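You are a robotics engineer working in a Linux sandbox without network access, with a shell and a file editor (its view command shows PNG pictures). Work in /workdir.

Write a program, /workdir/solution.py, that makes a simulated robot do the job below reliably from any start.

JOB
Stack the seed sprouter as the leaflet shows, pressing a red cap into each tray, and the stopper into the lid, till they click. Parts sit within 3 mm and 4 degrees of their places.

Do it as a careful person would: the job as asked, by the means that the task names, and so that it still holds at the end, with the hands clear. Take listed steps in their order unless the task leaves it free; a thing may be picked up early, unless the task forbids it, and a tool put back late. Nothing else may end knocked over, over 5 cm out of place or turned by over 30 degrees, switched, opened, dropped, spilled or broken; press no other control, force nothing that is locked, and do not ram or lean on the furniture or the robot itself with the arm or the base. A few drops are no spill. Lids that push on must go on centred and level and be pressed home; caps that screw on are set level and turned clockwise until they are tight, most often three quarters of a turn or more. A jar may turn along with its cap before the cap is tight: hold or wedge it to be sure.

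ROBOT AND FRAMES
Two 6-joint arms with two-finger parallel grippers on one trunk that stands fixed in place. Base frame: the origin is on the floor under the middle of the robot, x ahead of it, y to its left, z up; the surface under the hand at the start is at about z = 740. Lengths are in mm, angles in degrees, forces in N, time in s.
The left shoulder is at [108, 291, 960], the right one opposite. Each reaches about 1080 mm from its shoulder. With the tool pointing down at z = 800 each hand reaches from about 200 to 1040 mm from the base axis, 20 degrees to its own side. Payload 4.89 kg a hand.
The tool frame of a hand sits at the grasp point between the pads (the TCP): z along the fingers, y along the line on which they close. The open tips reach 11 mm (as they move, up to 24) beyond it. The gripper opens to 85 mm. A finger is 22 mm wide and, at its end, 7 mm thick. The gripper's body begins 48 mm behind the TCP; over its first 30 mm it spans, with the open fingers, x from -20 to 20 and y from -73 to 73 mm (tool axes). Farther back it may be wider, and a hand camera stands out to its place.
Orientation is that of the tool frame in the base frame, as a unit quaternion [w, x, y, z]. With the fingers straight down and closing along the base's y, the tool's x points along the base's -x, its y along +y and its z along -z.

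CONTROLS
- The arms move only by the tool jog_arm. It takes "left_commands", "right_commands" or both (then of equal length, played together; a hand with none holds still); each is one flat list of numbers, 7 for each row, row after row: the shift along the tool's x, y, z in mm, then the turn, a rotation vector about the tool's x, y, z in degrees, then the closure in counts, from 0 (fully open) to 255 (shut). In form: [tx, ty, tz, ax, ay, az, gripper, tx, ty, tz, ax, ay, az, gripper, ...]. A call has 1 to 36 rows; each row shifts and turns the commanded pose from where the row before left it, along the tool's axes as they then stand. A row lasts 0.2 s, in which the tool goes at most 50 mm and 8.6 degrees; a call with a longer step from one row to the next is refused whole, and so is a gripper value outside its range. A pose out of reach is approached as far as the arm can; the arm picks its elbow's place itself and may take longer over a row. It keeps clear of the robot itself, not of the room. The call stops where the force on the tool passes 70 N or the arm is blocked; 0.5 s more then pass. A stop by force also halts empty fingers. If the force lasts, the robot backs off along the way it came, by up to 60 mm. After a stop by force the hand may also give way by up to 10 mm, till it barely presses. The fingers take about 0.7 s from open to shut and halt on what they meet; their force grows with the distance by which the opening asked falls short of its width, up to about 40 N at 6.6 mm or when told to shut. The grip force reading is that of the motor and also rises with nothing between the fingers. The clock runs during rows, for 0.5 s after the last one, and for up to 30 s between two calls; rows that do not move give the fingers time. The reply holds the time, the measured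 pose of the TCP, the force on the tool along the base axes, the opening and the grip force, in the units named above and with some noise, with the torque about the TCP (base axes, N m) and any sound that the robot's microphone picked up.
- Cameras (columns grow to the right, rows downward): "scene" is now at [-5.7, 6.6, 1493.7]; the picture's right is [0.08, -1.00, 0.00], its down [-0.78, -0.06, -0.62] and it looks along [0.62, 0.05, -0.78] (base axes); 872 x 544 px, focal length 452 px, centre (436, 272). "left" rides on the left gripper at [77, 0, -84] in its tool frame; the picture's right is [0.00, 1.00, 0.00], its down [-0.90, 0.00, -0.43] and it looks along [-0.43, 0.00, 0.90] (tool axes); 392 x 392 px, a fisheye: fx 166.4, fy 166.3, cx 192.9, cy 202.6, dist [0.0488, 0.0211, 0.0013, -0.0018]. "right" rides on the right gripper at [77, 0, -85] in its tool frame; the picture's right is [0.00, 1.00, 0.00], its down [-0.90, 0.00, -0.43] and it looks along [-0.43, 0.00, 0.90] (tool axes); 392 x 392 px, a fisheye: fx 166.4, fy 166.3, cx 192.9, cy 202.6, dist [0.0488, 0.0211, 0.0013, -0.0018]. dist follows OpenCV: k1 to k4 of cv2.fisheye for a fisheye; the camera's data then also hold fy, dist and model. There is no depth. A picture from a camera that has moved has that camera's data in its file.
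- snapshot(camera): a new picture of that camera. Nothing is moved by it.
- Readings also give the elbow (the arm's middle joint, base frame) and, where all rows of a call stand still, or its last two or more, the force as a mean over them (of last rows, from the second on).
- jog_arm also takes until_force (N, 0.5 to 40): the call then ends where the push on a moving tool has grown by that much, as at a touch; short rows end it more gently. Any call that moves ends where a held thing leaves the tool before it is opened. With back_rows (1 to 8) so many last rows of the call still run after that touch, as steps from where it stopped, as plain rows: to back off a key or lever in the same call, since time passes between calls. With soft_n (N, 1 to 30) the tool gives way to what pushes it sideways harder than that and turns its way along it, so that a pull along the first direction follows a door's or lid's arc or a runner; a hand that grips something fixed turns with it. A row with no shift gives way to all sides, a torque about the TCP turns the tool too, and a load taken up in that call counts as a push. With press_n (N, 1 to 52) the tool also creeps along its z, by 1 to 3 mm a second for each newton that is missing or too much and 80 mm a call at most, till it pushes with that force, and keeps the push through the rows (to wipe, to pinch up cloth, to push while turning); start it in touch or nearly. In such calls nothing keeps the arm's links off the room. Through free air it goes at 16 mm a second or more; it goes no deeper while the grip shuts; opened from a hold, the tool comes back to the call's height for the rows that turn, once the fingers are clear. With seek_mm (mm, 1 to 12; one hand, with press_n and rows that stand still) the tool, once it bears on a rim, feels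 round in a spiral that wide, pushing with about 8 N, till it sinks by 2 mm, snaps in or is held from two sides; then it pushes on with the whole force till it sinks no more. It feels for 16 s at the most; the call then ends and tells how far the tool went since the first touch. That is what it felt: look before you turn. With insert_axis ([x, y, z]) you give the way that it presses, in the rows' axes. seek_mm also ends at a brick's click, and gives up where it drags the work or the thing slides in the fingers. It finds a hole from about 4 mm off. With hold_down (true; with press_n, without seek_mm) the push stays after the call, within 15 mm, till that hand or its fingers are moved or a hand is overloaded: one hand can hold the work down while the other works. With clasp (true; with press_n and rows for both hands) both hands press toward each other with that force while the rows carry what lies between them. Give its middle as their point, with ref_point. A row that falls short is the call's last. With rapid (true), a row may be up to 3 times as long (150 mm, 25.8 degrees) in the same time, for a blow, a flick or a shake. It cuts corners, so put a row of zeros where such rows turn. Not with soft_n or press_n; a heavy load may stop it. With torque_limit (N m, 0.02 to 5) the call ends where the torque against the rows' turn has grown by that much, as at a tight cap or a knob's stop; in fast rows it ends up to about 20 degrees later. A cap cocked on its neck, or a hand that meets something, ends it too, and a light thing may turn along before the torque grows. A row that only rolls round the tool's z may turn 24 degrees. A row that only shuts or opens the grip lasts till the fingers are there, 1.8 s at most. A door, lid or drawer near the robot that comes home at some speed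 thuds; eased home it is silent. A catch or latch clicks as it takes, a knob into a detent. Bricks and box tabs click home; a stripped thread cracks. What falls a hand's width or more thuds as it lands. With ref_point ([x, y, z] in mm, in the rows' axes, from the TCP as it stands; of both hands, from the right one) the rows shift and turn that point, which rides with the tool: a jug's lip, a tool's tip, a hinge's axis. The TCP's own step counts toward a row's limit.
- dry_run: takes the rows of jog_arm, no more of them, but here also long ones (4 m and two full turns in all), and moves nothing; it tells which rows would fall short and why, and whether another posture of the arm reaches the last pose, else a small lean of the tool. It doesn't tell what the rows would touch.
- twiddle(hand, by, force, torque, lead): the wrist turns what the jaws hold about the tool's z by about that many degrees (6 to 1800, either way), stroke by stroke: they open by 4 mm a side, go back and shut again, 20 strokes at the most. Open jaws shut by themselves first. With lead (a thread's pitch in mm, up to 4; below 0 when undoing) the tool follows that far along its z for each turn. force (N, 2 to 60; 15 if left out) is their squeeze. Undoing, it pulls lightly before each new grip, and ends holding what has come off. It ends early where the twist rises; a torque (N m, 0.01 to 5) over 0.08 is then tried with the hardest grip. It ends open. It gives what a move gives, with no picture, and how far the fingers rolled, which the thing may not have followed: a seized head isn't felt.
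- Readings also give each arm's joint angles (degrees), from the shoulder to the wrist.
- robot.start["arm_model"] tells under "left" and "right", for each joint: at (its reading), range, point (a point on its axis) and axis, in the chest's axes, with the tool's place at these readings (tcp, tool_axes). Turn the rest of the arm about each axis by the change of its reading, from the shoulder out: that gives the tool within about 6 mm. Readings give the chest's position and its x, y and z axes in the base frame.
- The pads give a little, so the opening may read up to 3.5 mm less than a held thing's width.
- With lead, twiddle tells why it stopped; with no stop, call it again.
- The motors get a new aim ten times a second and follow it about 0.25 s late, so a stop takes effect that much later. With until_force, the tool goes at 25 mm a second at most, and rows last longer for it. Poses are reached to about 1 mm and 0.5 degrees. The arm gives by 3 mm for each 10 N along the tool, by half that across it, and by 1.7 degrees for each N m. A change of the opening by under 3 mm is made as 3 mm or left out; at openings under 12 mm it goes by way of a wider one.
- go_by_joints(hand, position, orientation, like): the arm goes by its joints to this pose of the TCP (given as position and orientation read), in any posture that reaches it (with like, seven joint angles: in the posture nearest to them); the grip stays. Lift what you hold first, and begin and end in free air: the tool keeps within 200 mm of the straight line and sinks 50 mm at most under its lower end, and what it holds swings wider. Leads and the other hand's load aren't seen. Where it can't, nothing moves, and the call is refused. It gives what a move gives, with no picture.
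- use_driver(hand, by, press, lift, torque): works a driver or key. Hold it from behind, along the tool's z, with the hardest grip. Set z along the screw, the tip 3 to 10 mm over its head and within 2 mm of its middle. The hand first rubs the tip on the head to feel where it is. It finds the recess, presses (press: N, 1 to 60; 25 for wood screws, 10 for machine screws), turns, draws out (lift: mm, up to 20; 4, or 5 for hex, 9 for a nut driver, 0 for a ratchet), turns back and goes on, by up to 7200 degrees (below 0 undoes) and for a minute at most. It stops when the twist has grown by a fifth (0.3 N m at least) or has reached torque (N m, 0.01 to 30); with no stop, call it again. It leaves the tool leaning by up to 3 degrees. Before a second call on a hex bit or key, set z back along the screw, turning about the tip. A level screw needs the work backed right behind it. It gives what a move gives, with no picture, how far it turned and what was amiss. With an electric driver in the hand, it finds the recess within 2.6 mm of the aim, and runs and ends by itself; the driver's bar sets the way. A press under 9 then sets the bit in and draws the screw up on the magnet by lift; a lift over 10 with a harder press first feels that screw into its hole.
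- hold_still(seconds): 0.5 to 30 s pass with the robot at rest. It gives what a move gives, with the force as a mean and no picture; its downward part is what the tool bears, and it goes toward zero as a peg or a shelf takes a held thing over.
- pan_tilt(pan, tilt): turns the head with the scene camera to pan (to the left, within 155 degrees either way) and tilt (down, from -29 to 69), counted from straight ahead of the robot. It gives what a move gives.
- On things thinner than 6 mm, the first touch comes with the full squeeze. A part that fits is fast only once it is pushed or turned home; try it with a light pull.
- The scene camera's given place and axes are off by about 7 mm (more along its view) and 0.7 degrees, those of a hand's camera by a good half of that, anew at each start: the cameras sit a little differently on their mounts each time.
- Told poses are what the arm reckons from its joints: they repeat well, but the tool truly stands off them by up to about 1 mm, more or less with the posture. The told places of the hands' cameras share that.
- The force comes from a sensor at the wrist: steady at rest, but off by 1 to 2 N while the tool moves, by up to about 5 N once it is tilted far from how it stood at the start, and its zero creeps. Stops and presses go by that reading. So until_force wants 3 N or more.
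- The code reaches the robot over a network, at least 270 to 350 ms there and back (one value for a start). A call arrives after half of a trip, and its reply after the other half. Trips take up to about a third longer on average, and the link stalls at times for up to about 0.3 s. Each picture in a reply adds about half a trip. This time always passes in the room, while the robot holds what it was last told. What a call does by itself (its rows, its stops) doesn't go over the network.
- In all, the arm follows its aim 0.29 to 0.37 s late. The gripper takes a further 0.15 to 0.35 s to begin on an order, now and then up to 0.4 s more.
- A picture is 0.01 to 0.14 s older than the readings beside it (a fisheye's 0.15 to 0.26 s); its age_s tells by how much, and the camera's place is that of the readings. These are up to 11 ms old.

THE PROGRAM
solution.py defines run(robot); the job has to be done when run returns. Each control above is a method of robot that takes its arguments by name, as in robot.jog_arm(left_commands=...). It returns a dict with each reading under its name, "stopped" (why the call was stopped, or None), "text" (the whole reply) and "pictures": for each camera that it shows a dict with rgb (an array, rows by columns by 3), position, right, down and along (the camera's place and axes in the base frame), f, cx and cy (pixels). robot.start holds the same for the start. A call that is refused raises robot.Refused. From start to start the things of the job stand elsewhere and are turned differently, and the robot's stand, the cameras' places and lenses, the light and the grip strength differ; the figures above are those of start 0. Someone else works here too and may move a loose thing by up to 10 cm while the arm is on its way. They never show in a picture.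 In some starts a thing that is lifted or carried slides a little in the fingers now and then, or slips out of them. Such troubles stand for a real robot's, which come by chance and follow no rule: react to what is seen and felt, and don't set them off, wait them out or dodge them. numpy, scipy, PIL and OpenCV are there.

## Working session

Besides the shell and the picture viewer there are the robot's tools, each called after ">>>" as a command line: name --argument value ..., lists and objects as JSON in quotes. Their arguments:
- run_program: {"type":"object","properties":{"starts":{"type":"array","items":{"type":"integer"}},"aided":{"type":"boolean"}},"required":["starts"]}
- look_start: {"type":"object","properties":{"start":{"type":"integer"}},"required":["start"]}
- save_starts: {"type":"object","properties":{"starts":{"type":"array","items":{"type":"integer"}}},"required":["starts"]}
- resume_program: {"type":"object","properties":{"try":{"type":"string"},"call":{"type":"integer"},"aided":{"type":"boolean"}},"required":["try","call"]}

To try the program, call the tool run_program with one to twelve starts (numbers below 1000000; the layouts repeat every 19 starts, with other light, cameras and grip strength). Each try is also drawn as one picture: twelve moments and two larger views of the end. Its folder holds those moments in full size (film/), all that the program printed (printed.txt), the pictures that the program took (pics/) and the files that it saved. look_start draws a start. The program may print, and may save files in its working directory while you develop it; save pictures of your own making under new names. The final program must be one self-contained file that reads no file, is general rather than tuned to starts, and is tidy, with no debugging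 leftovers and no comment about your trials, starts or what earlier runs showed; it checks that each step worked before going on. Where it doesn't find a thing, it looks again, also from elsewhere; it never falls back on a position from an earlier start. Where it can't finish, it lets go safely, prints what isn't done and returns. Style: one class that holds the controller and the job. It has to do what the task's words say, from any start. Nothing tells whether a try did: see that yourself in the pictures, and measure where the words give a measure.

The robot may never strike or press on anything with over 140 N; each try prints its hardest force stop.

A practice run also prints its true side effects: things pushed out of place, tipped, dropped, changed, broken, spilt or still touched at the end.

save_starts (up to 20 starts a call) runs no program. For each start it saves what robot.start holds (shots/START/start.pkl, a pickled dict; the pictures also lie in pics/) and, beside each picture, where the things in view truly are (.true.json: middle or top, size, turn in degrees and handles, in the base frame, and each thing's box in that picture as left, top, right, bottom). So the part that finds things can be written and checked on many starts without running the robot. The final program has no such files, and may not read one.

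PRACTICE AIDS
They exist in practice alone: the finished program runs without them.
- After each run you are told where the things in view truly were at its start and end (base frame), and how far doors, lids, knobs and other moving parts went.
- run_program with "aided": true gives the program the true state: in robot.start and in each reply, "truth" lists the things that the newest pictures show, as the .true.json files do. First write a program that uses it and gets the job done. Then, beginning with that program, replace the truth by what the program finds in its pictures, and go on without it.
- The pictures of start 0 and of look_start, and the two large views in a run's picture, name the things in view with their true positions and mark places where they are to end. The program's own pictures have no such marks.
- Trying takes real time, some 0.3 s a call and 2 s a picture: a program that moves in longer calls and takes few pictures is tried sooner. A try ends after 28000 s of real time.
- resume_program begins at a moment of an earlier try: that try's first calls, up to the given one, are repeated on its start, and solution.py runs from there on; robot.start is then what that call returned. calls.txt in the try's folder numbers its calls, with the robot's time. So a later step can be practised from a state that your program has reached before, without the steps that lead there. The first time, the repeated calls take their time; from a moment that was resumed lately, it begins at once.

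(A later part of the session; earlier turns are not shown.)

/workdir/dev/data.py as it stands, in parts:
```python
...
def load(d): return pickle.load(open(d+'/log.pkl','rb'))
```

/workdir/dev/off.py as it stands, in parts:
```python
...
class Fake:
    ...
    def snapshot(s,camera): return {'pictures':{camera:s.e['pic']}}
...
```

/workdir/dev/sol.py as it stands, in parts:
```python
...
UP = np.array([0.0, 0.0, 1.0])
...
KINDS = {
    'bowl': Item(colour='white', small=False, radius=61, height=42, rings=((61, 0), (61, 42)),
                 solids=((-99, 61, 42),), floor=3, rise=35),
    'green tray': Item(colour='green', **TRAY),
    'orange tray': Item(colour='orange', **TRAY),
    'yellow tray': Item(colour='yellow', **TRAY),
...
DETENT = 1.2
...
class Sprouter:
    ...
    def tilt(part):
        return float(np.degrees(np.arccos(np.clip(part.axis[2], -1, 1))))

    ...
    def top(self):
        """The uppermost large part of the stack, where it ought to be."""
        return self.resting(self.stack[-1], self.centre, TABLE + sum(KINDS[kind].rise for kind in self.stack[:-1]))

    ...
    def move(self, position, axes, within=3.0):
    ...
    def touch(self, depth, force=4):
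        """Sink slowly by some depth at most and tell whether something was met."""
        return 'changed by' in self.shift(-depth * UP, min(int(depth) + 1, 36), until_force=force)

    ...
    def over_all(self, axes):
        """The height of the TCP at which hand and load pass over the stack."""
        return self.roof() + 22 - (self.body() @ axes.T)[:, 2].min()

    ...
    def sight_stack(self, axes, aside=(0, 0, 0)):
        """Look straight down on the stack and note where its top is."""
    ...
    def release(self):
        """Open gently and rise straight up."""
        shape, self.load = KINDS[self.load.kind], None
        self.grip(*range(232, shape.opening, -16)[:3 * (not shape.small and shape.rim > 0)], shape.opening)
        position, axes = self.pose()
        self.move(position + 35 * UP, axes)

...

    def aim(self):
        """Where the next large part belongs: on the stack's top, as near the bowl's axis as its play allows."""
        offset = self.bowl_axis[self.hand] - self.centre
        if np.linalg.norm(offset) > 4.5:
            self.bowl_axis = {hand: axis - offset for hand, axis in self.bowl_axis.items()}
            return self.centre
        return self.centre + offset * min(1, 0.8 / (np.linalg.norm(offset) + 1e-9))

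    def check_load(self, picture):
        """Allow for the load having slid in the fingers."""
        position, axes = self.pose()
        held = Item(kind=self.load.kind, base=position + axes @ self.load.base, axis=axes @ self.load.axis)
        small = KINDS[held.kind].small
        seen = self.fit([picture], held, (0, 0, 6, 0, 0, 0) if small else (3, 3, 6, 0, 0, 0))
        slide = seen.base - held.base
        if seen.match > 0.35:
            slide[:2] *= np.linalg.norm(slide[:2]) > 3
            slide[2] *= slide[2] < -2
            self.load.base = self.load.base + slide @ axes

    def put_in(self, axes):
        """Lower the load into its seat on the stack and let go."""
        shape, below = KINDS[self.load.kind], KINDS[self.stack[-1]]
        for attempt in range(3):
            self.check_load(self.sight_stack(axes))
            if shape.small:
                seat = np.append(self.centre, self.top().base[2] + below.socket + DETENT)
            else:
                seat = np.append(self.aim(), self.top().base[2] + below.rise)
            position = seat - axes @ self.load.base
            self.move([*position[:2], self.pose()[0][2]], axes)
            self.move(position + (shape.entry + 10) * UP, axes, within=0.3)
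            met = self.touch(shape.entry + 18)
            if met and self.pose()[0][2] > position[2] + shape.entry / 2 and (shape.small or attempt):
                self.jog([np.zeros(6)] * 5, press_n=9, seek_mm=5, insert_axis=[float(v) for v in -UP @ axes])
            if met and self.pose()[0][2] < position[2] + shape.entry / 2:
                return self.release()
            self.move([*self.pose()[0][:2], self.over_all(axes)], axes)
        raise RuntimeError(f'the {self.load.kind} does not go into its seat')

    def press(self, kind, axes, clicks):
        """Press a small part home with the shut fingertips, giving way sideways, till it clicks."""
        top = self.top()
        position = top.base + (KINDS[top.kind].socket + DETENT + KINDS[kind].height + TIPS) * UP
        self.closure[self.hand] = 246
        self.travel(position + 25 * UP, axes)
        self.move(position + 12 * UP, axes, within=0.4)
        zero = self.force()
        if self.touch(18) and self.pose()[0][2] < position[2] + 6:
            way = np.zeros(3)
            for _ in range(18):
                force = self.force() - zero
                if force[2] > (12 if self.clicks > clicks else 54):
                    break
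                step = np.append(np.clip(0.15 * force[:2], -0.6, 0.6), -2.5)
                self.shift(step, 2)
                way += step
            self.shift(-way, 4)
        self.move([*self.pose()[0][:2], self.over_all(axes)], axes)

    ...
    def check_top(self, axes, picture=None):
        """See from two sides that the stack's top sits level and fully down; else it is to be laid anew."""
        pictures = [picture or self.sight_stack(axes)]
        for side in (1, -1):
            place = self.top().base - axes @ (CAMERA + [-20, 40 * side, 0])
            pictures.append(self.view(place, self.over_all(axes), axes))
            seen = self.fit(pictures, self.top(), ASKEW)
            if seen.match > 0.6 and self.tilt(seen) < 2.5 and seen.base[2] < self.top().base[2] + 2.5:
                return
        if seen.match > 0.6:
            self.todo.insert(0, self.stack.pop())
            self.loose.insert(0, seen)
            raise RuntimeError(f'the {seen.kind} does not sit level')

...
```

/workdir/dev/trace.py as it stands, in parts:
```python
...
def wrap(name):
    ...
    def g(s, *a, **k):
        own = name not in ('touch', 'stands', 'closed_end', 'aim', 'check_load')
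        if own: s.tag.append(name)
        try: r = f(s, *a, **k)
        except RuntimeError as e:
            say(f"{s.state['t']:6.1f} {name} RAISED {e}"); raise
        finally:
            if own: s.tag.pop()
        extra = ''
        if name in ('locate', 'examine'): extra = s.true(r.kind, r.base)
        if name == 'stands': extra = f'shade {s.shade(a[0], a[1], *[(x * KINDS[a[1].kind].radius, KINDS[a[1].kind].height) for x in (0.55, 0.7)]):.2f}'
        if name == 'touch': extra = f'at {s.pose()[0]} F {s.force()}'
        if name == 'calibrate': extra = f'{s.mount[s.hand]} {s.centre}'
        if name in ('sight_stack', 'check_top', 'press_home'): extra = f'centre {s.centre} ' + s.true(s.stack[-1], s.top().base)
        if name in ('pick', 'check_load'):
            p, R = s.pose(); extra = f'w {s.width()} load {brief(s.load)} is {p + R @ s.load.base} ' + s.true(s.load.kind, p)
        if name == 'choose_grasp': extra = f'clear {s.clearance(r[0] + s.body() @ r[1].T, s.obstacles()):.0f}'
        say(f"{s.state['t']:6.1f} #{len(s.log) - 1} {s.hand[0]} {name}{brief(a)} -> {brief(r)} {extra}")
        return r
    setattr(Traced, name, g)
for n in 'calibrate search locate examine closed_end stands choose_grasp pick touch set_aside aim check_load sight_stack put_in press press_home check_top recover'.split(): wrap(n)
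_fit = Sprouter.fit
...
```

```bash
cd /workdir && cut -c1-230 runs/016_start12/log.txt | grep -v "^      p" | grep -v "stands\|choose_grasp\|fit " | head -120
```

```text
  24.9 #5 l calibrate() -> None [ 1.8 -3.2 -5.9 -0.3  0.2 -0. ] [580.9 148.7]
  48.6 #10 r calibrate() -> None [ 0.3  1.2 -0.4 -0.7 -0.2 -0.2] [579.7 149.5]
  55.4 #11 l locate(green tray) -> <green tray [499.4 448.4 740. ] ax [0.0, 0.0, 1.0] m 0.80> true [498.0, 449.0, 758.0] tilt 0 [740.0, 776.0]
  58.0 pick RAISED the green tray has moved
  63.5 #13 l recover() -> None 
  66.3 #14 l locate(green tray) -> <green tray [483.5 400.5 740. ] ax [0.0, 0.0, 1.0] m 0.83> true [482.0, 401.0, 758.0] tilt 0 [740.0, 776.0]
  77.8 #15 l touch(29.60) -> False at [483.1 342.7 779.9] F [ 0.2  0.2 -0.5]
  81.3 #15 l pick(<green tray [483.5 400.5 740. ] ax [0.0, 0.0, 1.0] m 0.83>) -> R(yaw -0 lean 0) w 4.4 load <green tray [ 0.  58.7 39.8] ax [0.0, -0.0, -1.0] m 0.00> is [483.3 401.3 803.4] true [483.0, 401.0, 821.0] tilt 1 [803.0
  84.6 #16 l sight_stack(R(yaw -0 lean 0)) -> pic centre [580.6 148.9] true [580.0, 150.0, 761.0] tilt 0 [740.0, 782.0]
  84.6 #16 l check_load(pic) -> None w 4.4 load <green tray [ 0.  58.7 42.6] ax [0.0, -0.0, -1.0] m 0.00> is [656.9 207.4 800.4] true [657.0, 208.0, 821.0] tilt 0 [803.0, 840.0]
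  84.6 #16 l aim() -> [580.9 148.7] 
  97.7 #16 l touch(25) -> True at [580.4  90.  814.7] F [-0.3 -0.1  0.1]
 105.2 #16 l put_in(R(yaw -0 lean 0)) -> None 
 106.9 #17 l sight_stack(R(yaw -0 lean 0)) -> pic centre [581.  147.4] true [580.0, 149.0, 793.0] tilt 0 [775.0, 811.0]
 109.0 #18 l check_top(R(yaw -0 lean 0), None) -> None centre [581.  147.4] true [580.0, 149.0, 793.0] tilt 0 [775.0, 811.0]
 112.8 #19 l locate(cap) -> <cap [482.3 132.7 740. ] ax [0.0, 0.0, 1.0] m 0.92> true [481.0, 135.0, 748.0] tilt 0 [740.0, 757.0]
 124.3 #20 l touch(30.60) -> False at [482.8 132.5 769.2] F [-0.3 -0.4 -0.4]
 127.9 #20 l pick(<cap [482.3 132.7 740. ] ax [0.0, 0.0, 1.0] m 0.92>) -> R(yaw -0 lean 0) w 15.1 load <cap [ 0.4  0.1 29.3] ax [-0.0, -0.01, -1.0] m 0.00> is [482.  132.6 833.3] true [481.0, 133.0, 842.0] tilt 1 [833.0, 850.0]
 130.7 #21 l sight_stack(R(yaw -0 lean 0)) -> pic centre [581.4 147.5] true [580.0, 149.0, 793.0] tilt 0 [775.0, 811.0]
 130.7 #21 l check_load(pic) -> None w 15.1 load <cap [ 0.4  0.1 29.3] ax [-0.0, -0.01, -1.0] m 0.00> is [657.3 147.6 832.9] true [656.0, 148.0, 842.0] tilt 1 [833.0, 850.0]
 140.1 #21 l touch(29) -> True at [582.  148.  816.5] F [-0.7 -0.6  0. ]
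 142.9 #21 l put_in(R(yaw -0 lean 0)) -> None 
 150.1 #21 l touch(18) -> True at [581.2 147.6 828.5] F [-0.8 -0.8  0. ]
   HEARD snap 154.6 press
   STOP stopped in row 4 (left hand): the held thing left the tool; the commanded pose is now the measured one
 157.7 #21 l press(cap, R(yaw -0 lean 0), 0) -> None 
 159.2 #22 l sight_stack(R(yaw -0 lean 0)) -> pic centre [580.8 147.6] true [580.0, 149.0, 793.0] tilt 0 [775.0, 811.0]
 159.2 #22 l press_home(cap, R(yaw -0 lean 0), 0) -> pic centre [580.8 147.6] true [580.0, 149.0, 793.0] tilt 0 [775.0, 811.0]
 161.3 #23 l check_top(R(yaw -0 lean 0), pic) -> None centre [580.8 147.6] true [580.0, 149.0, 793.0] tilt 0 [775.0, 811.0]
 169.1 #24 r locate(orange tray) -> <orange tray [649.4 -48.1 740. ] ax [0.0, 0.0, 1.0] m 0.94> true [649.0, -47.0, 758.0] tilt 0 [740.0, 776.0]
 180.4 #25 r touch(29.90) -> False at [649.5  10.2 779.9] F [0.2 0.1 0.4]
 184.0 #25 r pick(<orange tray [649.4 -48.1 740. ] ax [0.0, 0.0, 1.0] m 0.94>) -> R(yaw -0 lean 0) w 4.8 load <orange tray [  0.  -58.7  40.1] ax [0.0, -0.0, -1.0] m 0.00> is [649.2 -49.  832.1] true [649.0, -48.0, 850.0] tilt 0 [
 186.4 #26 r sight_stack(R(yaw -0 lean 0)) -> pic centre [579.7 148.1] true [580.0, 149.0, 793.0] tilt 0 [775.0, 811.0]
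 186.4 #26 r check_load(pic) -> None w 4.8 load <orange tray [  0.  -58.7  40.1] ax [0.0, -0.0, -1.0] m 0.00> is [657.9  88.8 831.9] true [658.0, 89.0, 850.0] tilt 0 [832.0, 868.0]
 186.4 #26 r aim() -> [579.7 148.9] 
 199.2 #26 r touch(25) -> True at [579.7 208.  844. ] F [0.6 0.5 0.8]
 206.7 #26 r put_in(R(yaw -0 lean 0)) -> None 
 208.5 #27 r sight_stack(R(yaw -0 lean 0)) -> pic centre [579.8 149.3] true [580.0, 150.0, 822.0] tilt 0 [804.0, 840.0]
 210.4 #28 r check_top(R(yaw -0 lean 0), None) -> None centre [579.8 149.3] true [580.0, 150.0, 822.0] tilt 0 [804.0, 840.0]
 219.3 #29 l locate(cap) -> <cap [797.1  30.9 740. ] ax [0.0, 0.0, 1.0] m 0.85> true [796.0, 33.0, 748.0] tilt 0 [740.0, 757.0]
 232.1 #30 l touch(29.90) -> False at [796.7  31.  769.4] F [ 0.1 -0.7 -0.2]
 235.9 #30 l pick(<cap [797.1  30.9 740. ] ax [0.0, 0.0, 1.0] m 0.85>) -> R(yaw -0 lean 0) w 16.0 load <cap [-0.4 -0.  29.6] ax [-0.0, 0.0, -1.0] m 0.00> is [797.7  31.3 862.5] true [797.0, 32.0, 871.0] tilt 0 [862.0, 879.0]
 238.7 #31 l sight_stack(R(yaw -0 lean 0)) -> pic centre [581.  148.3] true [580.0, 150.0, 822.0] tilt 0 [804.0, 840.0]
 238.7 #31 l check_load(pic) -> None w 16.0 load <cap [-0.4 -0.  29.6] ax [-0.0, 0.0, -1.0] m 0.00> is [656.6 148.7 861.1] true [655.0, 149.0, 870.0] tilt 0 [861.0, 878.0]
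 252.0 #31 l touch(29) -> True at [580.9 148.2 845.8] F [ 0.  -0.4  0.8]
 254.9 #31 l put_in(R(yaw -0 lean 0)) -> None 
 266.0 #31 l touch(18) -> True at [580.5 147.9 857.6] F [-0.3 -0.5  0.2]
   HEARD snap 273.4 press
   STOP stopped in row 4 (left hand): the held thing left the tool; the commanded pose is now the measured one
 276.4 #31 l press(cap, R(yaw -0 lean 0), 1) -> None 
 277.9 #32 l sight_stack(R(yaw -0 lean 0)) -> pic centre [581.2 147.2] true [580.0, 149.0, 822.0] tilt 0 [804.0, 840.0]
 277.9 #32 l press_home(cap, R(yaw -0 lean 0), 1) -> pic centre [581.2 147.2] true [580.0, 149.0, 822.0] tilt 0 [804.0, 840.0]
 282.1 #34 l check_top(R(yaw -0 lean 0), pic) -> None centre [581.2 147.2] true [580.0, 149.0, 822.0] tilt 0 [804.0, 840.0]
 286.2 #35 l locate(yellow tray) -> <yellow tray [681.2 319.4 740. ] ax [0.0, 0.0, 1.0] m 0.94> true [680.0, 321.0, 758.0] tilt 0 [740.0, 776.0]
 297.5 #36 l touch(29.60) -> False at [681.6 261.1 780.4] F [0.1 0.2 0.3]
 301.3 #36 l pick(<yellow tray [681.2 319.4 740. ] ax [0.0, 0.0, 1.0] m 0.94>) -> R(yaw -0 lean 0) w 4.8 load <yellow tray [ 0.  58.7 40.6] ax [-0.01, 0.0, -1.0] m 0.00> is [681.1 319.9 861.7] true [681.0, 320.0, 880.0] tilt 1 [86
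 303.4 #37 l sight_stack(R(yaw -0 lean 0)) -> pic centre [580.6 148.1] true [580.0, 149.0, 822.0] tilt 0 [804.0, 840.0]
 303.4 #37 l check_load(pic) -> None w 4.8 load <yellow tray [ 0.  58.7 40.6] ax [-0.01, 0.0, -1.0] m 0.00> is [658.6 206.  860.3] true [658.0, 206.0, 878.0] tilt 0 [860.0, 897.0]
 303.4 #37 l aim() -> [580.9 148.7] 
 316.1 #37 l touch(25) -> True at [581.2  89.6 873.7] F [0.  0.8 0.7]
 323.5 #37 l put_in(R(yaw -0 lean 0)) -> None 
 325.2 #38 l sight_stack(R(yaw -0 lean 0)) -> pic centre [581.6 147.3] true [581.0, 149.0, 851.0] tilt 0 [833.0, 869.0]
 327.3 #39 l check_top(R(yaw -0 lean 0), None) -> None centre [581.6 147.3] true [581.0, 149.0, 851.0] tilt 0 [833.0, 869.0]
 335.2 #40 r locate(cap) -> <cap [382.  -67.1 740. ] ax [0.0, 0.0, 1.0] m 0.89> true [381.0, -66.0, 748.0] tilt 0 [740.0, 757.0]
 350.8 #41 r touch(30.50) -> False at [382.3 -66.1 769.1] F [0.2 0.4 0.1]
 355.0 #41 r pick(<cap [382.  -67.1 740. ] ax [0.0, 0.0, 1.0] m 0.89>) -> R(yaw -0 lean 0) w 16.0 load <cap [ 0.2 -0.  29.2] ax [0.0, 0.0, -1.0] m 0.00> is [381.4 -66.7 891.3] true [381.0, -66.0, 900.0] tilt 0 [892.0, 909.0]
 359.0 #42 r sight_stack(R(yaw -0 lean 0)) -> pic centre [580.1 148.2] true [581.0, 149.0, 851.0] tilt 0 [833.0, 869.0]
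 359.0 #42 r check_load(pic) -> None w 16.0 load <cap [ 0.2 -0.  29.2] ax [0.0, 0.0, -1.0] m 0.00> is [659.8 146.4 892.2] true [659.0, 147.0, 901.0] tilt 0 [893.0, 910.0]
 371.4 #42 r touch(29) -> True at [580.7 147.7 881.8] F [0.5 0.4 0. ]
 392.7 #42 r put_in(R(yaw -0 lean 0)) -> None 
 400.2 #42 r touch(18) -> True at [580.3 148.6 886.2] F [0.4 0.4 0.9]
   HEARD snap 408.7 press
   STOP stopped in row 4 (right hand): the held thing left the tool; the commanded pose is now the measured one
 411.8 #42 r press(cap, R(yaw -0 lean 0), 2) -> None 
 413.3 #43 r sight_stack(R(yaw -0 lean 0)) -> pic centre [578.7 151.3] true [579.0, 152.0, 851.0] tilt 0 [833.0, 869.0]
 413.3 #43 r press_home(cap, R(yaw -0 lean 0), 2) -> pic centre [578.7 151.3] true [579.0, 152.0, 851.0] tilt 0 [833.0, 869.0]
 415.4 #44 r check_top(R(yaw -0 lean 0), pic) -> None centre [578.7 151.3] true [579.0, 152.0, 851.0] tilt 0 [833.0, 869.0]
 420.4 #45 r locate(lid) -> <lid [ 577.4 -248.5  740. ] ax [0.0, 0.0, 1.0] m 0.97> true [577.0, -248.0, 753.0] tilt 0 [740.0, 767.0]
 432.8 #46 r touch(29.60) -> False at [ 577.6 -248.2  778.3] F [0.5 0.2 0.5]
 437.4 #46 r pick(<lid [ 577.4 -248.5  740. ] ax [0.0, 0.0, 1.0] m 0.97>) -> R(yaw -0 lean 0) w 35.7 load <lid [ 0.6  0.  38.4] ax [-0.01, -0.01, -1.0] m 0.00> is [ 576.8 -248.1  883.1] true [577.0, -248.0, 897.0] tilt 1 [882.0, 9
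 442.0 #47 r sight_stack(R(yaw -0 lean 0)) -> pic centre [578.9 151.3] true [579.0, 152.0, 851.0] tilt 0 [833.0, 869.0]
 442.0 #47 r check_load(pic) -> None w 35.7 load <lid [ 0.6  0.  38.4] ax [-0.01, -0.01, -1.0] m 0.00> is [653.3 151.  882.5] true [653.0, 151.0, 896.0] tilt 1 [882.0, 910.0]
 442.0 #47 r aim() -> [579.2 150.5] 
 454.3 #47 r touch(25) -> True at [580.3 150.3 900.6] F [-0.1  0.6  1.5]
 457.2 #47 r put_in(R(yaw -0 lean 0)) -> None 
 458.7 #48 r sight_stack(R(yaw -0 lean 0)) -> pic centre [578.7 149.5] true [579.0, 150.0, 876.0] tilt 0 [862.0, 889.0]
 462.9 #50 r check_top(R(yaw -0 lean 0), None) -> None centre [578.7 149.5] true [579.0, 150.0, 876.0] tilt 0 [862.0, 889.0]
 469.5 #51 l locate(stopper) -> <stopper [573.9 288.8 740. ] ax [0.0, 0.0, 1.0] m 0.94> true [573.0, 290.0, 750.0] tilt 0 [740.0, 761.0]
 483.1 #52 l touch(30.10) -> False at [572.8 288.7 773.9] F [ 0.   0.  -0.4]
 487.3 #52 l pick(<stopper [573.9 288.8 740. ] ax [0.0, 0.0, 1.0] m 0.94>) -> R(yaw -40 lean 0) w 26.5 load <stopper [-0.4  0.  34.1] ax [0.0, 0.0, -1.0] m 0.00> is [573.7 288.2 910.9] true [572.0, 289.0, 921.0] tilt 0 [911.0, 932
 490.0 #53 l sight_stack(R(yaw -40 lean 0)) -> pic centre [580.1 148.9] true [579.0, 150.0, 876.0] tilt 0 [862.0, 889.0]
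 490.0 #53 l check_load(pic) -> None w 26.5 load <stopper [-0.4  0.  34.1] ax [0.0, 0.0, -1.0] m 0.00> is [637.9  99.7 910.5] true [637.0, 101.0, 921.0] tilt 0 [910.0, 932.0]
 502.9 #53 l touch(26) -> True at [580.4 149.1 916.3] F [ 0.4 -0.3 -0.4]
 505.7 #53 l put_in(R(yaw -40 lean 0)) -> None 
 513.1 #53 l touch(18) -> True at [579.9 148.6 927.2] F [-0.1 -0.5  0.7]
   HEARD snap 519.6 press
   STOP stopped in row 4 (left hand): the held thing left the tool; the commanded pose is now the measured one
 522.5 #53 l press(stopper, R(yaw -40 lean 0), 3) -> None 
 524.1 #54 l sight_stack(R(yaw -40 lean 0)) -> pic centre [580.6 149.7] true [580.0, 151.0, 876.0] tilt 0 [862.0, 889.0]
 524.1 #54 l press_home(stopper, R(yaw -40 lean 0), 3) -> pic centre [580.6 149.7] true [580.0, 151.0, 876.0] tilt 0 [862.0, 889.0]
 526.1 #55 l check_top(R(yaw -40 lean 0), pic) -> None centre [580.6 149.7] true [580.0, 151.0, 876.0] tilt 0 [862.0, 889.0]
```

```bash
cd /workdir && cut -c1-230 runs/016_start12/log.txt | awk '/371.4/,/413.3/' ; ls runs/016_start12; cat runs/016_start12/printed.txt | tail -30; grep -n "" runs/016_start12/calls.txt | awk -F' ' '{print}' | sed -n 195,235p | cut -c1-260
```

```text
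 371.4 #42 r touch(29) -> True at [580.7 147.7 881.8] F [0.5 0.4 0. ]
 392.7 #42 r put_in(R(yaw -0 lean 0)) -> None 
      p [580.5 148.2 911.5] [ 0.5  0.3 -0.3]
      p [580.1 148.3 898.7] [0.2 0.4 0.2]
      p [580.3 148.6 886.2] [0.4 0.4 0.9]
 400.2 #42 r touch(18) -> True at [580.3 148.6 886.2] F [0.4 0.4 0.9]
      p [579.7 148.4 885.9] [0.4 0.3 3.9]
      p [579.9 148.6 885.6] [0.1 1.5 9.7]
      p [580.2 148.9 885.5] [-0.4 -0.5 13.7]
      p [580.3 148.5 885.4] [ 0.1  0.3 17.7]
      p [580.2 148.7 885.2] [ 0.1 -1.4 21.4]
   HEARD snap 408.7 press
      p [580.1 148.9 884.4] [-2.9 -1.8 25. ]
   STOP stopped in row 4 (right hand): the held thing left the tool; the commanded pose is now the measured one
      p [580.  148.3 885.9] [0.6 0.5 0.3]
      p [579.9 148.4 914.9] [0.1 0.3 0.3]
 411.8 #42 r press(cap, R(yaw -0 lean 0), 2) -> None 
 413.3 #43 r sight_stack(R(yaw -0 lean 0)) -> pic centre [578.7 151.3] true [579.0, 152.0, 851.0] tilt 0 [833.0, 869.0]
calls.txt
film
film.png
log.pkl
log.txt
pics
printed.txt
solution.py
Trying again: the green tray has moved
The sprouter is stacked.
195:195 342.3 s jog_arm
196:196 343.6 s jog_arm
197:197 350.8 s jog_arm
198:198 352.5 s jog_arm
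199:199 355.0 s jog_arm
200:200 359.0 s jog_arm
201:201 359.3 s snapshot
202:202 361.5 s jog_arm
203:203 363.0 s jog_arm
204:204 364.4 s jog_arm
205:205 365.7 s jog_arm
206:206 367.0 s jog_arm
207:207 371.4 s jog_arm
208:208 389.3 s jog_arm
209:209 391.4 s jog_arm
210:210 392.7 s jog_arm
211:211 394.6 s jog_arm
212:212 395.9 s jog_arm
213:213 400.2 s jog_arm
214:214 401.5 s jog_arm
215:215 403.5 s jog_arm
216:216 404.8 s jog_arm
217:217 406.1 s jog_arm
218:218 407.4 s jog_arm
219:219 408.7 s jog_arm
220:220 410.5 s jog_arm
221:221 411.8 s jog_arm
222:222 413.3 s jog_arm
223:223 413.6 s snapshot
224:224 415.4 s jog_arm
225:225 415.7 s snapshot
226:226 418.9 s jog_arm
227:227 420.4 s jog_arm
228:228 420.7 s snapshot
229:229 421.4 s dry_run
230:230 422.7 s jog_arm
231:231 423.0 s snapshot
232:232 424.6 s jog_arm
233:233 425.9 s jog_arm
234:234 432.8 s jog_arm
235:235 435.1 s jog_arm
```

```bash
cd /workdir && cut -c1-230 runs/016_start12/log.txt | grep -A14 "touch(18)" | grep "^      p\|HEARD\|touch(18" | head -90
```

```text
 150.1 #21 l touch(18) -> True at [581.2 147.6 828.5] F [-0.8 -0.8  0. ]
      p [581.5 147.5 828.3] [-1.2 -0.4  4.6]
      p [581.5 147.5 828. ] [-0.6  0.  10.5]
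   HEARD snap 154.6 press
      p [581.5 147.7 826.9] [-3.6  0.7 13.5]
      p [581.2 147.7 828.6] [-0.5 -0.8 -0.5]
      p [580.9 147.8 857.5] [-0.4 -0.1 -0.8]
 266.0 #31 l touch(18) -> True at [580.5 147.9 857.6] F [-0.3 -0.5  0.2]
      p [580.8 147.5 857.2] [-0.9 -0.3  4.6]
      p [581.1 147.4 857. ] [-1.6 -0.4  8.8]
      p [581.  147.4 856.9] [-0.7 -0.9 15.5]
      p [581.  146.9 856.5] [-1.4  0.6 20. ]
   HEARD snap 273.4 press
      p [580.7 147.3 855.6] [-3.3  0.9 23.2]
      p [580.7 147.8 857.1] [0.  0.2 0.1]
      p [580.5 148.  886.6] [-0.4 -0.8 -0.8]
 400.2 #42 r touch(18) -> True at [580.3 148.6 886.2] F [0.4 0.4 0.9]
      p [579.7 148.4 885.9] [0.4 0.3 3.9]
      p [579.9 148.6 885.6] [0.1 1.5 9.7]
      p [580.2 148.9 885.5] [-0.4 -0.5 13.7]
      p [580.3 148.5 885.4] [ 0.1  0.3 17.7]
      p [580.2 148.7 885.2] [ 0.1 -1.4 21.4]
   HEARD snap 408.7 press
      p [580.1 148.9 884.4] [-2.9 -1.8 25. ]
      p [580.  148.3 885.9] [0.6 0.5 0.3]
      p [579.9 148.4 914.9] [0.1 0.3 0.3]
 513.1 #53 l touch(18) -> True at [579.9 148.6 927.2] F [-0.1 -0.5  0.7]
      p [580.1 148.5 927.1] [-0.8 -0.4  5. ]
      p [580.4 148.4 927.1] [-1.2 -0.2 11.3]
      p [580.5 148.3 927. ] [-0.3 -0.3 15.1]
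      p [580.5 148.4 926.9] [-1.  -0.5 19.3]
   HEARD snap 519.6 press
      p [580.2 148.4 926. ] [-3.  -0.4 24.6]
      p [580.1 149.5 926.9] [ 0.3  0.4 -0.8]
      p [580.4 149.6 936.1] [-0.2 -0.5 -0.3]
```

```bash
cd /workdir && cat > solution.py <<'E'
import numpy as np
from scipy.spatial.transform import Rotation
np.set_printoptions(precision=1, suppress=True)
def run(robot):
    s = dict(robot.start); H='right'
    def pose():
        w,x,y,z = s[H+'_orientation']
        return np.array(s[H+'_position']), Rotation.from_quat([x,y,z,w]).as_matrix()
    def shift(v, n, **k):
        r = robot.jog_arm(right_commands=[float(q) for _ in range(n) for q in (*(np.array(v)/n @ pose()[1]),0,0,0,255)], **k)
        s.update(r); print(v, k, pose()[0], r[H+'_force'], r[H+'_wrist_torque'], r[H+'_gripper_width'], (r['stopped'] or '')[:70], r.get('heard'))
        return r
    def tr():
        r = robot.snapshot(camera='right')
        print([(t['name'], t['centre'], t['tilt']) for t in r['truth'] if 'cap' in t['name'] or 'yellow' in t['name']])
    print(pose()[0]); tr()
    shift((0,0,-29), 30, until_force=4); tr()
    for i in range(8):
        r = shift((0,0,-1.5), 2)
        if r[H+'_force'][2] > 12: break
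    tr()
E
```

```text
(no output)
```

>>> resume_program --try "016_start12" --call 206 --aided true

```text
start 12: the program ran to its end; ended at 384 s after 12 calls; force stops 0; side effects: sp cap1 is still touched; picture: runs/017_start12/film.png
truly, at the start (base frame, mm): green seed tray middle [498.0, 449.0, 758.0], turned 149.0 degrees; orange seed tray middle [649.0, -47.0, 758.0], turned -165.0 degrees; yellow seed tray middle [680.0, 321.0, 758.0], turned 4.0 degrees; sprouter lid middle [577.0, -248.0, 753.0], turned 112.0 degrees; siphon cap middle [796.0, 33.0, 748.0], turned 130.0 degrees; siphon cap middle [381.0, -66.0, 748.0], turned -161.0 degrees; siphon cap middle [481.0, 135.0, 748.0], turned -33.0 degrees; vent stopper middle [573.0, 290.0, 750.0], turned -61.0 degrees; sprouter bowl middle [580.0, 150.0, 761.0], turned -90.0 degrees
truly, at the end (base frame, mm): green seed tray middle [580.0, 149.0, 793.0], turned 148.0 degrees; orange seed tray middle [580.0, 149.0, 822.0], turned -164.0 degrees; yellow seed tray middle [579.0, 148.0, 851.0], turned 3.0 degrees; sprouter lid middle [577.0, -248.0, 753.0], turned 112.0 degrees; siphon cap middle [580.0, 149.0, 824.0], turned 130.0 degrees; siphon cap middle [579.0, 148.0, 854.0], turned -161.0 degrees; siphon cap middle [580.0, 149.0, 795.0], turned -34.0 degrees; vent stopper middle [573.0, 290.0, 750.0], turned -61.0 degrees; sprouter bowl middle [580.0, 150.0, 761.0], turned -90.0 degrees; leaflet middle [949.0, -112.0, 873.0], turned -90.0 degrees
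[580.3 147.8 895. ]
[('yellow seed tray', [581.0, 149.0, 851.0], 0), ('siphon cap', [580.0, 149.0, 824.0], 0), ('siphon cap', [579.0, 148.0, 875.0], 0), ('siphon cap', [580.0, 149.0, 795.0], 0)]
(0, 0, -29) {'until_force': 4} [580.7 147.7 882.2] [0.2, 0.2, -0.2] [-0.03, 0.03, -0.01] 16.0 stopped in row 18 (right hand): the force on the tool changed by as mu None
[('yellow seed tray', [579.0, 148.0, 851.0], 0), ('siphon cap', [580.0, 149.0, 824.0], 0), ('siphon cap', [579.0, 148.0, 861.0], 0), ('siphon cap', [580.0, 149.0, 795.0], 0)]
(0, 0, -1.5) {} [579.8 147.6 881.4] [0.5, 0.6, 0.1] [-0.09, 0.05, 0.0] 16.0  None
(0, 0, -1.5) {} [579.9 147.7 879.4] [1.0, 0.7, 0.7] [-0.04, 0.06, 0.0] 16.0  None
(0, 0, -1.5) {} [579.8 147.8 877.5] [0.4, 0.5, 0.2] [-0.05, 0.05, 0.0] 16.0  None
(0, 0, -1.5) {} [579.9 147.7 876.4] [0.4, 0.2, 0.4] [-0.01, 0.05, 0.0] 16.0  None
(0, 0, -1.5) {} [579.9 147.9 874.8] [0.5, 0.2, 0.4] [-0.03, 0.08, 0.01] 16.0  None
(0, 0, -1.5) {} [579.9 147.9 874.4] [0.6, 0.2, 1.7] [-0.03, 0.1, 0.01] 16.0  None
(0, 0, -1.5) {} [580.  147.9 874.3] [0.4, -0.1, 4.7] [-0.01, 0.12, 0.01] 16.0  None
(0, 0, -1.5) {} [580.1 148.1 874.3] [0.2, -0.3, 6.7] [-0.02, 0.12, 0.0] 16.0  None
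[('yellow seed tray', [579.0, 148.0, 851.0], 0), ('siphon cap', [580.0, 149.0, 824.0], 0), ('siphon cap', [579.0, 148.0, 854.0], 0), ('siphon cap', [580.0, 149.0, 795.0], 0)]
```

```bash
cd /workdir && cut -c1-200 runs/016_start0/log.txt | grep "sight_stack\|calibrate\|aim\|touch(2[56]\|touch(29)\|touch(18\|RAISED" | sed 's/(R(yaw/(/; s/ lean 0))//; s/-> pic//'
```

```text
  24.9 #5 l calibrate() -> None [-1.4  2.2 -6.6 -0.2  0.3  0.3] [581.3 100.8]
  48.4 #10 r calibrate() -> None [ 0.7  0.7 -3.5 -0.2  0.4  0.4] [580.5 100.2]
  74.0 #13 l sight_stack( -0  centre [581.2 101. ] true [580.0, 100.0, 761.0] tilt 0 [740.0, 782.0]
  74.0 #13 l aim() -> [581.3 100.8] 
  82.8 #13 l touch(25) -> True at [581.6  42.1 814.7] F [ 0.4 -0.4  0.7]
  92.0 #14 l sight_stack( -0  centre [581.9 101.2] true [581.0, 101.0, 793.0] tilt 0 [775.0, 811.0]
 118.9 #19 l sight_stack( -0  centre [582.2 101.3] true [581.0, 101.0, 793.0] tilt 0 [775.0, 811.0]
 133.2 #19 l touch(29) -> True at [581.7 101.1 816.5] F [0.1 0.1 1.1]
 143.8 #19 l touch(18) -> True at [582.6 100.9 828.7] F [-0.3 -1.3  2.2]
 153.1 #20 l sight_stack( -0  centre [581.8 101.8] true [581.0, 101.0, 793.0] tilt 0 [775.0, 811.0]
 182.0 #24 r sight_stack( -0  centre [581.1 100.9] true [581.0, 101.0, 793.0] tilt 0 [775.0, 811.0]
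 182.0 #24 r aim() -> [580.6 100.3] 
 194.9 #24 r touch(25) -> True at [581.8 159.1 843.9] F [-1.1  0.1  1.7]
 204.5 #25 r sight_stack( -0  centre [581.3 101. ] true [581.0, 101.0, 822.0] tilt 0 [804.0, 840.0]
 232.8 #29 l sight_stack( -0  centre [582.4 101.8] true [581.0, 101.0, 822.0] tilt 0 [804.0, 840.0]
 242.5 #29 l touch(29) -> True at [582.1 101.8 846. ] F [0.5 0.1 0.8]
 257.0 #29 l touch(18) -> True at [582.  101.9 857.6] F [ 0.  -0.8  0. ]
 267.1 #30 l sight_stack( -0  centre [582.1 102.7] true [581.0, 102.0, 822.0] tilt 0 [804.0, 840.0]
 292.7 #35 l sight_stack( -0  centre [582.3 102.9] true [581.0, 102.0, 822.0] tilt 0 [804.0, 840.0]
 292.7 #35 l aim() -> [581.9 102.1] 
 301.4 #35 l touch(25) -> True at [582.1  43.4 872.7] F [-0.2 -0.7  0.8]
 310.6 #36 l sight_stack( -0  centre [582.4 102.6] true [581.0, 102.0, 851.0] tilt 0 [833.0, 869.0]
 337.8 #40 l sight_stack( -0  centre [582.2 102.9] true [581.0, 102.0, 851.0] tilt 0 [833.0, 869.0]
 347.1 #40 l touch(29) -> True at [583.1 102.8 874.4] F [-0.6 -0.1  0.9]
 357.1 #40 l touch(18) -> True at [581.8 102.7 886.5] F [ 0.6 -0.3  1.6]
 366.4 #41 l sight_stack( -0  centre [582.4 102.6] true [581.0, 102.0, 851.0] tilt 0 [833.0, 869.0]
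 395.1 #45 r sight_stack( -0  centre [581.8 101.9] true [581.0, 102.0, 851.0] tilt 0 [833.0, 869.0]
 395.1 #45 r aim() -> [581.3 101.3] 
 407.7 #45 r touch(25) -> True at [582.3 101.9 899.3] F [-0.8  0.1  0.6]
 412.1 #46 r sight_stack( -0  centre [581.4 102.4] true [581.0, 102.0, 876.0] tilt 0 [862.0, 889.0]
 444.5 #50 l sight_stack( -0  centre [582.1 103. ] true [581.0, 102.0, 876.0] tilt 0 [862.0, 889.0]
 453.4 #50 l touch(26) -> True at [582.6 102.8 916.5] F [-0.4 -1.2  1.5]
 466.6 #50 l touch(18) -> True at [582.4 102.6 927.6] F [ 0.2 -1.   1.1]
 477.2 #51 l sight_stack( -0  centre [581.9 103.2] true [581.0, 102.0, 876.0] tilt 0 [862.0, 889.0]
 481.2 check_top RAISED the lid does not sit level
 514.1 #60 l sight_stack( 0  centre [582.4 102.4] true [581.0, 102.0, 851.0] tilt 0 [833.0, 869.0]
 514.1 #60 l aim() -> [582.  101.8] 
 525.4 #60 l touch(25) -> True at [582.7 101.6 900.9] F [ 0.1 -0.3 -0.1]
 529.8 #61 l sight_stack( 0  centre [582.3 102.6] true [581.0, 102.0, 876.0] tilt 0 [862.0, 889.0]
```

```bash
cd /workdir && cp dev/sol.py dev/sol_v1.py && python3 - <<'E'
import re
s = open('dev/sol.py').read()
a = s.index("    def aim(self):"); b = s.index("    def check_load(self")
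s = s[:a] + '''    def lean(self):
        """How far the stack's top is off the bowl's axis. More than its play means that all of it has moved."""
        offset = self.centre - self.bowl_axis[self.hand]
        if np.linalg.norm(offset) > 5:
            self.bowl_axis = {hand: axis + offset for hand, axis in self.bowl_axis.items()}
        return self.centre - self.bowl_axis[self.hand]

''' + s[b:]
a = s.index("    def put_in(self"); b = s.index("    def press(self")
s = s[:a] + '''    def put_in(self, axes):
        """Lower the load into its seat on the stack, bring a large one onto the bowl's axis and let go."""
        shape, below = KINDS[self.load.kind], KINDS[self.stack[-1]]
        for aside in ((0, 0, 0), (0, 0, 0), (2, 0, 0), (-2, 0, 0), (0, 2, 0), (0, -2, 0)):
            self.check_load(self.sight_stack(axes))
            seat = np.append(self.centre, self.top().base[2] + (below.socket + DETENT if shape.small else below.rise))
            position = seat - axes @ (self.load.base + aside)
            self.move([*position[:2], self.pose()[0][2]], axes)
            self.move(position + (shape.entry + 10) * UP, axes, within=0.3)
            # The first touch may only be the chamfer pushing the part below into line.
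            for force in (4, 6 if shape.small else 4):
                met = self.touch(self.pose()[0][2] - position[2] + 8, force)
            if met and self.pose()[0][2] < position[2] + 3.5:
                if not shape.small:
                    self.move([*(position[:2] - self.lean()), self.pose()[0][2] + 0.3], axes, within=0.5)
                return self.release()
            self.move([*self.pose()[0][:2], self.over_all(axes)], axes)
        raise RuntimeError(f'the {self.load.kind} does not go into its seat')

''' + s[b:]
s = s.replace("self.tilt(seen) < 2.5 and seen.base[2] < self.top().base[2] + 2.5", "self.tilt(seen) < 2.5 and seen.base[2] < self.top().base[2] + 5")
s = s.replace("def lean(self)", "def offset(self)").replace("self.lean()", "self.offset()")
s = s.replace('''        offset = self.centre - self.bowl_axis[self.hand]
        if np.linalg.norm(offset) > 5:
            self.bowl_axis = {hand: axis + offset for hand, axis in self.bowl_axis.items()}
''', '''        moved = self.centre - self.bowl_axis[self.hand]
        if np.linalg.norm(moved) > 5:
            self.bowl_axis = {hand: axis + moved for hand, axis in self.bowl_axis.items()}
''')
open('dev/sol.py','w').write(s)
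t = open('dev/trace.py').read()
t = t.replace("'closed_end', 'aim', 'check_load'", "'closed_end', 'offset', 'check_load'").replace("set_aside aim check_load", "set_aside offset check_load")
open('dev/trace.py','w').write(t)
E
cat dev/sol.py dev/trace.py > solution.py; python3 -c "import ast;ast.parse(open('/workdir/solution.py').read())"
```

```text
(no output)
```

>>> run_program --starts '[1,2,3,4,5,6]' --aided true

```text
start 1: the program ran to its end; ended at 507 s after 280 calls; force stops 0; side effects: none; picture: runs/018_start1/film.png
truly, at the start (base frame, mm): green seed tray middle [519.0, 199.0, 758.0], turned -161.0 degrees; orange seed tray middle [792.0, -186.0, 758.0], turned 90.0 degrees; yellow seed tray middle [827.0, 153.0, 758.0], turned 80.0 degrees; sprouter lid middle [565.0, -332.0, 753.0], turned -88.0 degrees; siphon cap middle [728.0, -30.0, 748.0], turned -116.0 degrees; siphon cap middle [413.0, -130.0, 748.0], turned 156.0 degrees; siphon cap middle [767.0, 42.0, 748.0], turned -52.0 degrees; vent stopper middle [708.0, 307.0, 750.0], turned -136.0 degrees; sprouter bowl middle [630.0, 0.0, 761.0], turned -90.0 degrees
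truly, at the end (base frame, mm): green seed tray middle [629.0, -1.0, 793.0], turned -161.0 degrees; orange seed tray middle [630.0, 0.0, 822.0], turned 90.0 degrees; yellow seed tray middle [629.0, 0.0, 851.0], turned 81.0 degrees; sprouter lid middle [630.0, 0.0, 876.0], turned -87.0 degrees; vent stopper middle [630.0, 0.0, 892.0], turned -136.0 degrees
The sprouter is stacked.

start 2: the program ran to its end; ended at 198 s after 129 calls; force stops 0; side effects: none; picture: runs/018_start2/film.png
truly, at the start (base frame, mm): green seed tray middle [515.0, 114.0, 758.0], turned -2.0 degrees; orange seed tray middle [579.0, -57.0, 758.0], turned -38.0 degrees; yellow seed tray middle [660.0, 376.0, 758.0], turned 22.0 degrees; sprouter lid middle [756.0, -281.0, 753.0], turned -120.0 degrees; siphon cap middle [714.0, -77.0, 748.0], turned 5.0 degrees; siphon cap middle [806.0, 217.0, 748.0], turned -129.0 degrees; siphon cap middle [874.0, 36.0, 748.0], turned -50.0 degrees; vent stopper middle [848.0, 245.0, 750.0], turned 0.0 degrees; sprouter bowl middle [680.0, 150.0, 761.0], turned -90.0 degrees
truly, at the end (base frame, mm): green seed tray middle [515.0, 114.0, 758.0], turned -2.0 degrees; orange seed tray middle [579.0, -57.0, 758.0], turned -38.0 degrees; yellow seed tray middle [660.0, 376.0, 758.0], turned 22.0 degrees; sprouter lid middle [756.0, -281.0, 753.0], turned -120.0 degrees; siphon cap middle [714.0, -77.0, 748.0], turned 5.0 degrees; siphon cap middle [806.0, 217.0, 748.0], turned -129.0 degrees; siphon cap middle [874.0, 36.0, 748.0], turned -50.0 degrees; vent stopper middle [848.0, 245.0, 750.0], turned 0.0 degrees; sprouter bowl middle [680.0, 150.0, 761.0], turned -90.0 degrees; leaflet middle [1053.0, 5.0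, 873.0], turned -86.0 degrees
Trying again: the left camera does not make out the bowl
Trying again: the left camera does not make out the bowl
Trying again: the left hand does not reach [678. 222. 830.]
Trying again: the left hand does not reach [ 560.  380. 1120.]
Trying again: the left hand does not reach [ 560.  380. 1120.]
Trying again: the left hand does not reach [ 560.  380. 1120.]
Trying again: the left hand does not reach [ 560.  380. 1120.]
Trying again: the left hand does not reach [ 560.  380. 1120.]
Trying again: the left hand does not reach [ 560.  380. 1120.]
Trying again: the left hand does not reach [ 560.  380. 1120.]
Trying again: the left hand does not reach [ 560.  380. 1120.]
Trying again: the left hand does not reach [ 560.  380. 1120.]
Trouble: the left hand does not reach [ 560.  380. 1120.]
Trouble: the left hand does not reach [ 560.  380. 1120.]
Not done: green tray, cap, orange tray, cap, yellow tray, cap, lid, stopper

start 3: the program ran to its end; ended at 564 s after 297 calls; force stops 0; side effects: none; picture: runs/018_start3/film.png
truly, at the start (base frame, mm): green seed tray middle [388.0, 138.0, 758.0], turned -167.0 degrees; orange seed tray middle [698.0, -49.0, 758.0], turned -89.0 degrees; yellow seed tray middle [791.0, 372.0, 758.0], turned 143.0 degrees; sprouter lid middle [530.0, -143.0, 753.0], turned 55.0 degrees; siphon cap middle [780.0, 73.0, 748.0], turned 72.0 degrees; siphon cap middle [795.0, 140.0, 748.0], turned 126.0 degrees; siphon cap middle [480.0, -30.0, 748.0], turned 128.0 degrees; vent stopper middle [553.0, 282.0, 750.0], turned -125.0 degrees; sprouter bowl middle [580.0, 150.0, 761.0], turned -90.0 degrees
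truly, at the end (base frame, mm): green seed tray middle [579.0, 151.0, 793.0], turned -167.0 degrees; orange seed tray middle [579.0, 150.0, 822.0], turned -89.0 degrees; yellow seed tray middle [579.0, 149.0, 851.0], turned 142.0 degrees; sprouter lid middle [580.0, 150.0, 876.0], turned 49.0 degrees; vent stopper middle [580.0, 150.0, 892.0], turned -116.0 degrees; sprouter bowl middle [580.0, 150.0, 761.0], turned -90.0 degrees
Trying again: the lid slipped out of the fingers
The sprouter is stacked.

start 4: the program ran to its end; ended at 563 s after 306 calls; force stops 0; side effects: none; picture: runs/018_start4/film.png
truly, at the start (base frame, mm): green seed tray middle [397.0, 83.0, 758.0], turned -86.0 degrees; orange seed tray middle [661.0, -173.0, 758.0], turned -5.0 degrees; yellow seed tray middle [690.0, 253.0, 758.0], turned 61.0 degrees; sprouter lid middle [665.0, -375.0, 753.0], turned -170.0 degrees; siphon cap middle [328.0, -187.0, 748.0], turned 135.0 degrees; siphon cap middle [733.0, 18.0, 748.0], turned 67.0 degrees; siphon cap middle [473.0, -106.0, 748.0], turned 70.0 degrees; vent stopper middle [574.0, 272.0, 750.0], turned -107.0 degrees; sprouter bowl middle [580.0, 0.0, 761.0], turned -90.0 degrees; leaflet middle [946.0, -225.0, 873.0], turned -86.0 degrees
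truly, at the end (base frame, mm): green seed tray middle [580.0, -1.0, 793.0], turned -87.0 degrees; orange seed tray middle [580.0, -3.0, 822.0], turned -10.0 degrees; yellow seed tray middle [580.0, -1.0, 851.0], turned 59.0 degrees; sprouter lid middle [579.0, -2.0, 876.0], turned -170.0 degrees; vent stopper middle [579.0, -2.0, 892.0], turned -107.0 degrees
Trying again: the orange tray has moved
Trying again: the cap is not where it was
The sprouter is stacked.

start 5: the program ran to its end; ended at 126 s after 99 calls; force stops 0; side effects: none; picture: runs/018_start5/film.png
truly, at the start (base frame, mm): green seed tray middle [505.0, 320.0, 758.0], turned 87.0 degrees; orange seed tray middle [840.0, 23.0, 758.0], turned 170.0 degrees; yellow seed tray middle [639.0, 552.0, 758.0], turned -151.0 degrees; sprouter lid middle [705.0, -235.0, 753.0], turned -121.0 degrees; siphon cap middle [587.0, 189.0, 748.0], turned -111.0 degrees; siphon cap middle [567.0, 48.0, 748.0], turned -48.0 degrees; siphon cap middle [625.0, -59.0, 748.0], turned 59.0 degrees; vent stopper middle [491.0, 84.0, 750.0], turned -134.0 degrees; sprouter bowl middle [680.0, 150.0, 761.0], turned -90.0 degrees
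truly, at the end (base frame, mm): green seed tray middle [505.0, 320.0, 758.0], turned 87.0 degrees; orange seed tray middle [840.0, 23.0, 758.0], turned 170.0 degrees; yellow seed tray middle [639.0, 552.0, 758.0], turned -151.0 degrees; sprouter lid middle [705.0, -235.0, 753.0], turned -121.0 degrees; siphon cap middle [587.0, 189.0, 748.0], turned -111.0 degrees; siphon cap middle [567.0, 48.0, 748.0], turned -48.0 degrees; siphon cap middle [625.0, -59.0, 748.0], turned 59.0 degrees; vent stopper middle [491.0, 84.0, 750.0], turned -134.0 degrees; sprouter bowl middle [680.0, 150.0, 761.0], turned -90.0 degrees
Trying again: the left hand does not reach [680. 227. 830.]
Trying again: the left hand does not reach [ 560.  380. 1120.]
Trying again: the left hand does not reach [ 560.  380. 1120.]
Trying again: the left hand does not reach [ 560.  380. 1120.]
Trying again: the left hand does not reach [ 560.  380. 1120.]
Trying again: the left hand does not reach [ 560.  380. 1120.]
Trying again: the left hand does not reach [ 560.  380. 1120.]
Trying again: the left hand does not reach [ 560.  380. 1120.]
Trying again: the left hand does not reach [ 560.  380. 1120.]
Trying again: the left hand does not reach [ 560.  380. 1120.]
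Trying again: the left hand does not reach [ 560.  380. 1120.]
Trying again: the left hand does not reach [ 560.  380. 1120.]
Trouble: the left hand does not reach [ 560.  380. 1120.]
Trouble: the left hand does not reach [ 560.  380. 1120.]
Not done: green tray, cap, orange tray, cap, yellow tray, cap, lid, stopper

start 6: the program ran to its end; ended at 255 s after 151 calls; force stops 0; side effects: none; picture: runs/018_start6/film.png
truly, at the start (base frame, mm): green seed tray middle [585.0, 302.0, 758.0], turned -154.0 degrees; orange seed tray middle [911.0, -82.0, 758.0], turned 13.0 degrees; yellow seed tray middle [776.0, 434.0, 758.0], turned -42.0 degrees; sprouter lid middle [670.0, -104.0, 753.0], turned -94.0 degrees; siphon cap middle [704.0, 239.0, 748.0], turned -50.0 degrees; siphon cap middle [524.0, -122.0, 748.0], turned -47.0 degrees; siphon cap middle [585.0, 140.0, 748.0], turned -93.0 degrees; vent stopper middle [789.0, 222.0, 750.0], turned -87.0 degrees; sprouter bowl middle [730.0, 100.0, 761.0], turned -90.0 degrees
truly, at the end (base frame, mm): green seed tray middle [585.0, 302.0, 758.0], turned -154.0 degrees; orange seed tray middle [911.0, -82.0, 758.0], turned 13.0 degrees; yellow seed tray middle [776.0, 434.0, 758.0], turned -42.0 degrees; sprouter lid middle [670.0, -104.0, 753.0], turned -94.0 degrees; siphon cap middle [704.0, 239.0, 748.0], turned -50.0 degrees; siphon cap middle [524.0, -122.0, 748.0], turned -47.0 degrees; siphon cap middle [585.0, 140.0, 748.0], turned -93.0 degrees; vent stopper middle [789.0, 222.0, 750.0], turned -87.0 degrees; sprouter bowl middle [730.0, 100.0, 761.0], turned -90.0 degrees
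Trying again: the right hand does not reach [808. 100. 930.]
Trying again: the right hand does not reach [808. 100. 930.]
Trying again: the right hand does not reach [808. 100. 930.]
Trying again: the right hand does not reach [808. 100. 930.]
Trying again: the left hand does not reach [731. 177. 830.]
Trying again: the left hand does not reach [ 560.  380. 1120.]
Trying again: the left hand does not reach [ 560.  380. 1120.]
Trying again: the left hand does not reach [ 560.  380. 1120.]
Trying again: the left hand does not reach [ 560.  380. 1120.]
Trying again: the left hand does not reach [ 560.  380. 1120.]
Trying again: the left hand does not reach [ 560.  380. 1120.]
Trying again: the left hand does not reach [ 560.  380. 1120.]
Trouble: the left hand does not reach [ 560.  380. 1120.]
Trouble: the left hand does not reach [ 560.  380. 1120.]
Not done: green tray, cap, orange tray, cap, yellow tray, cap, lid, stopper
```

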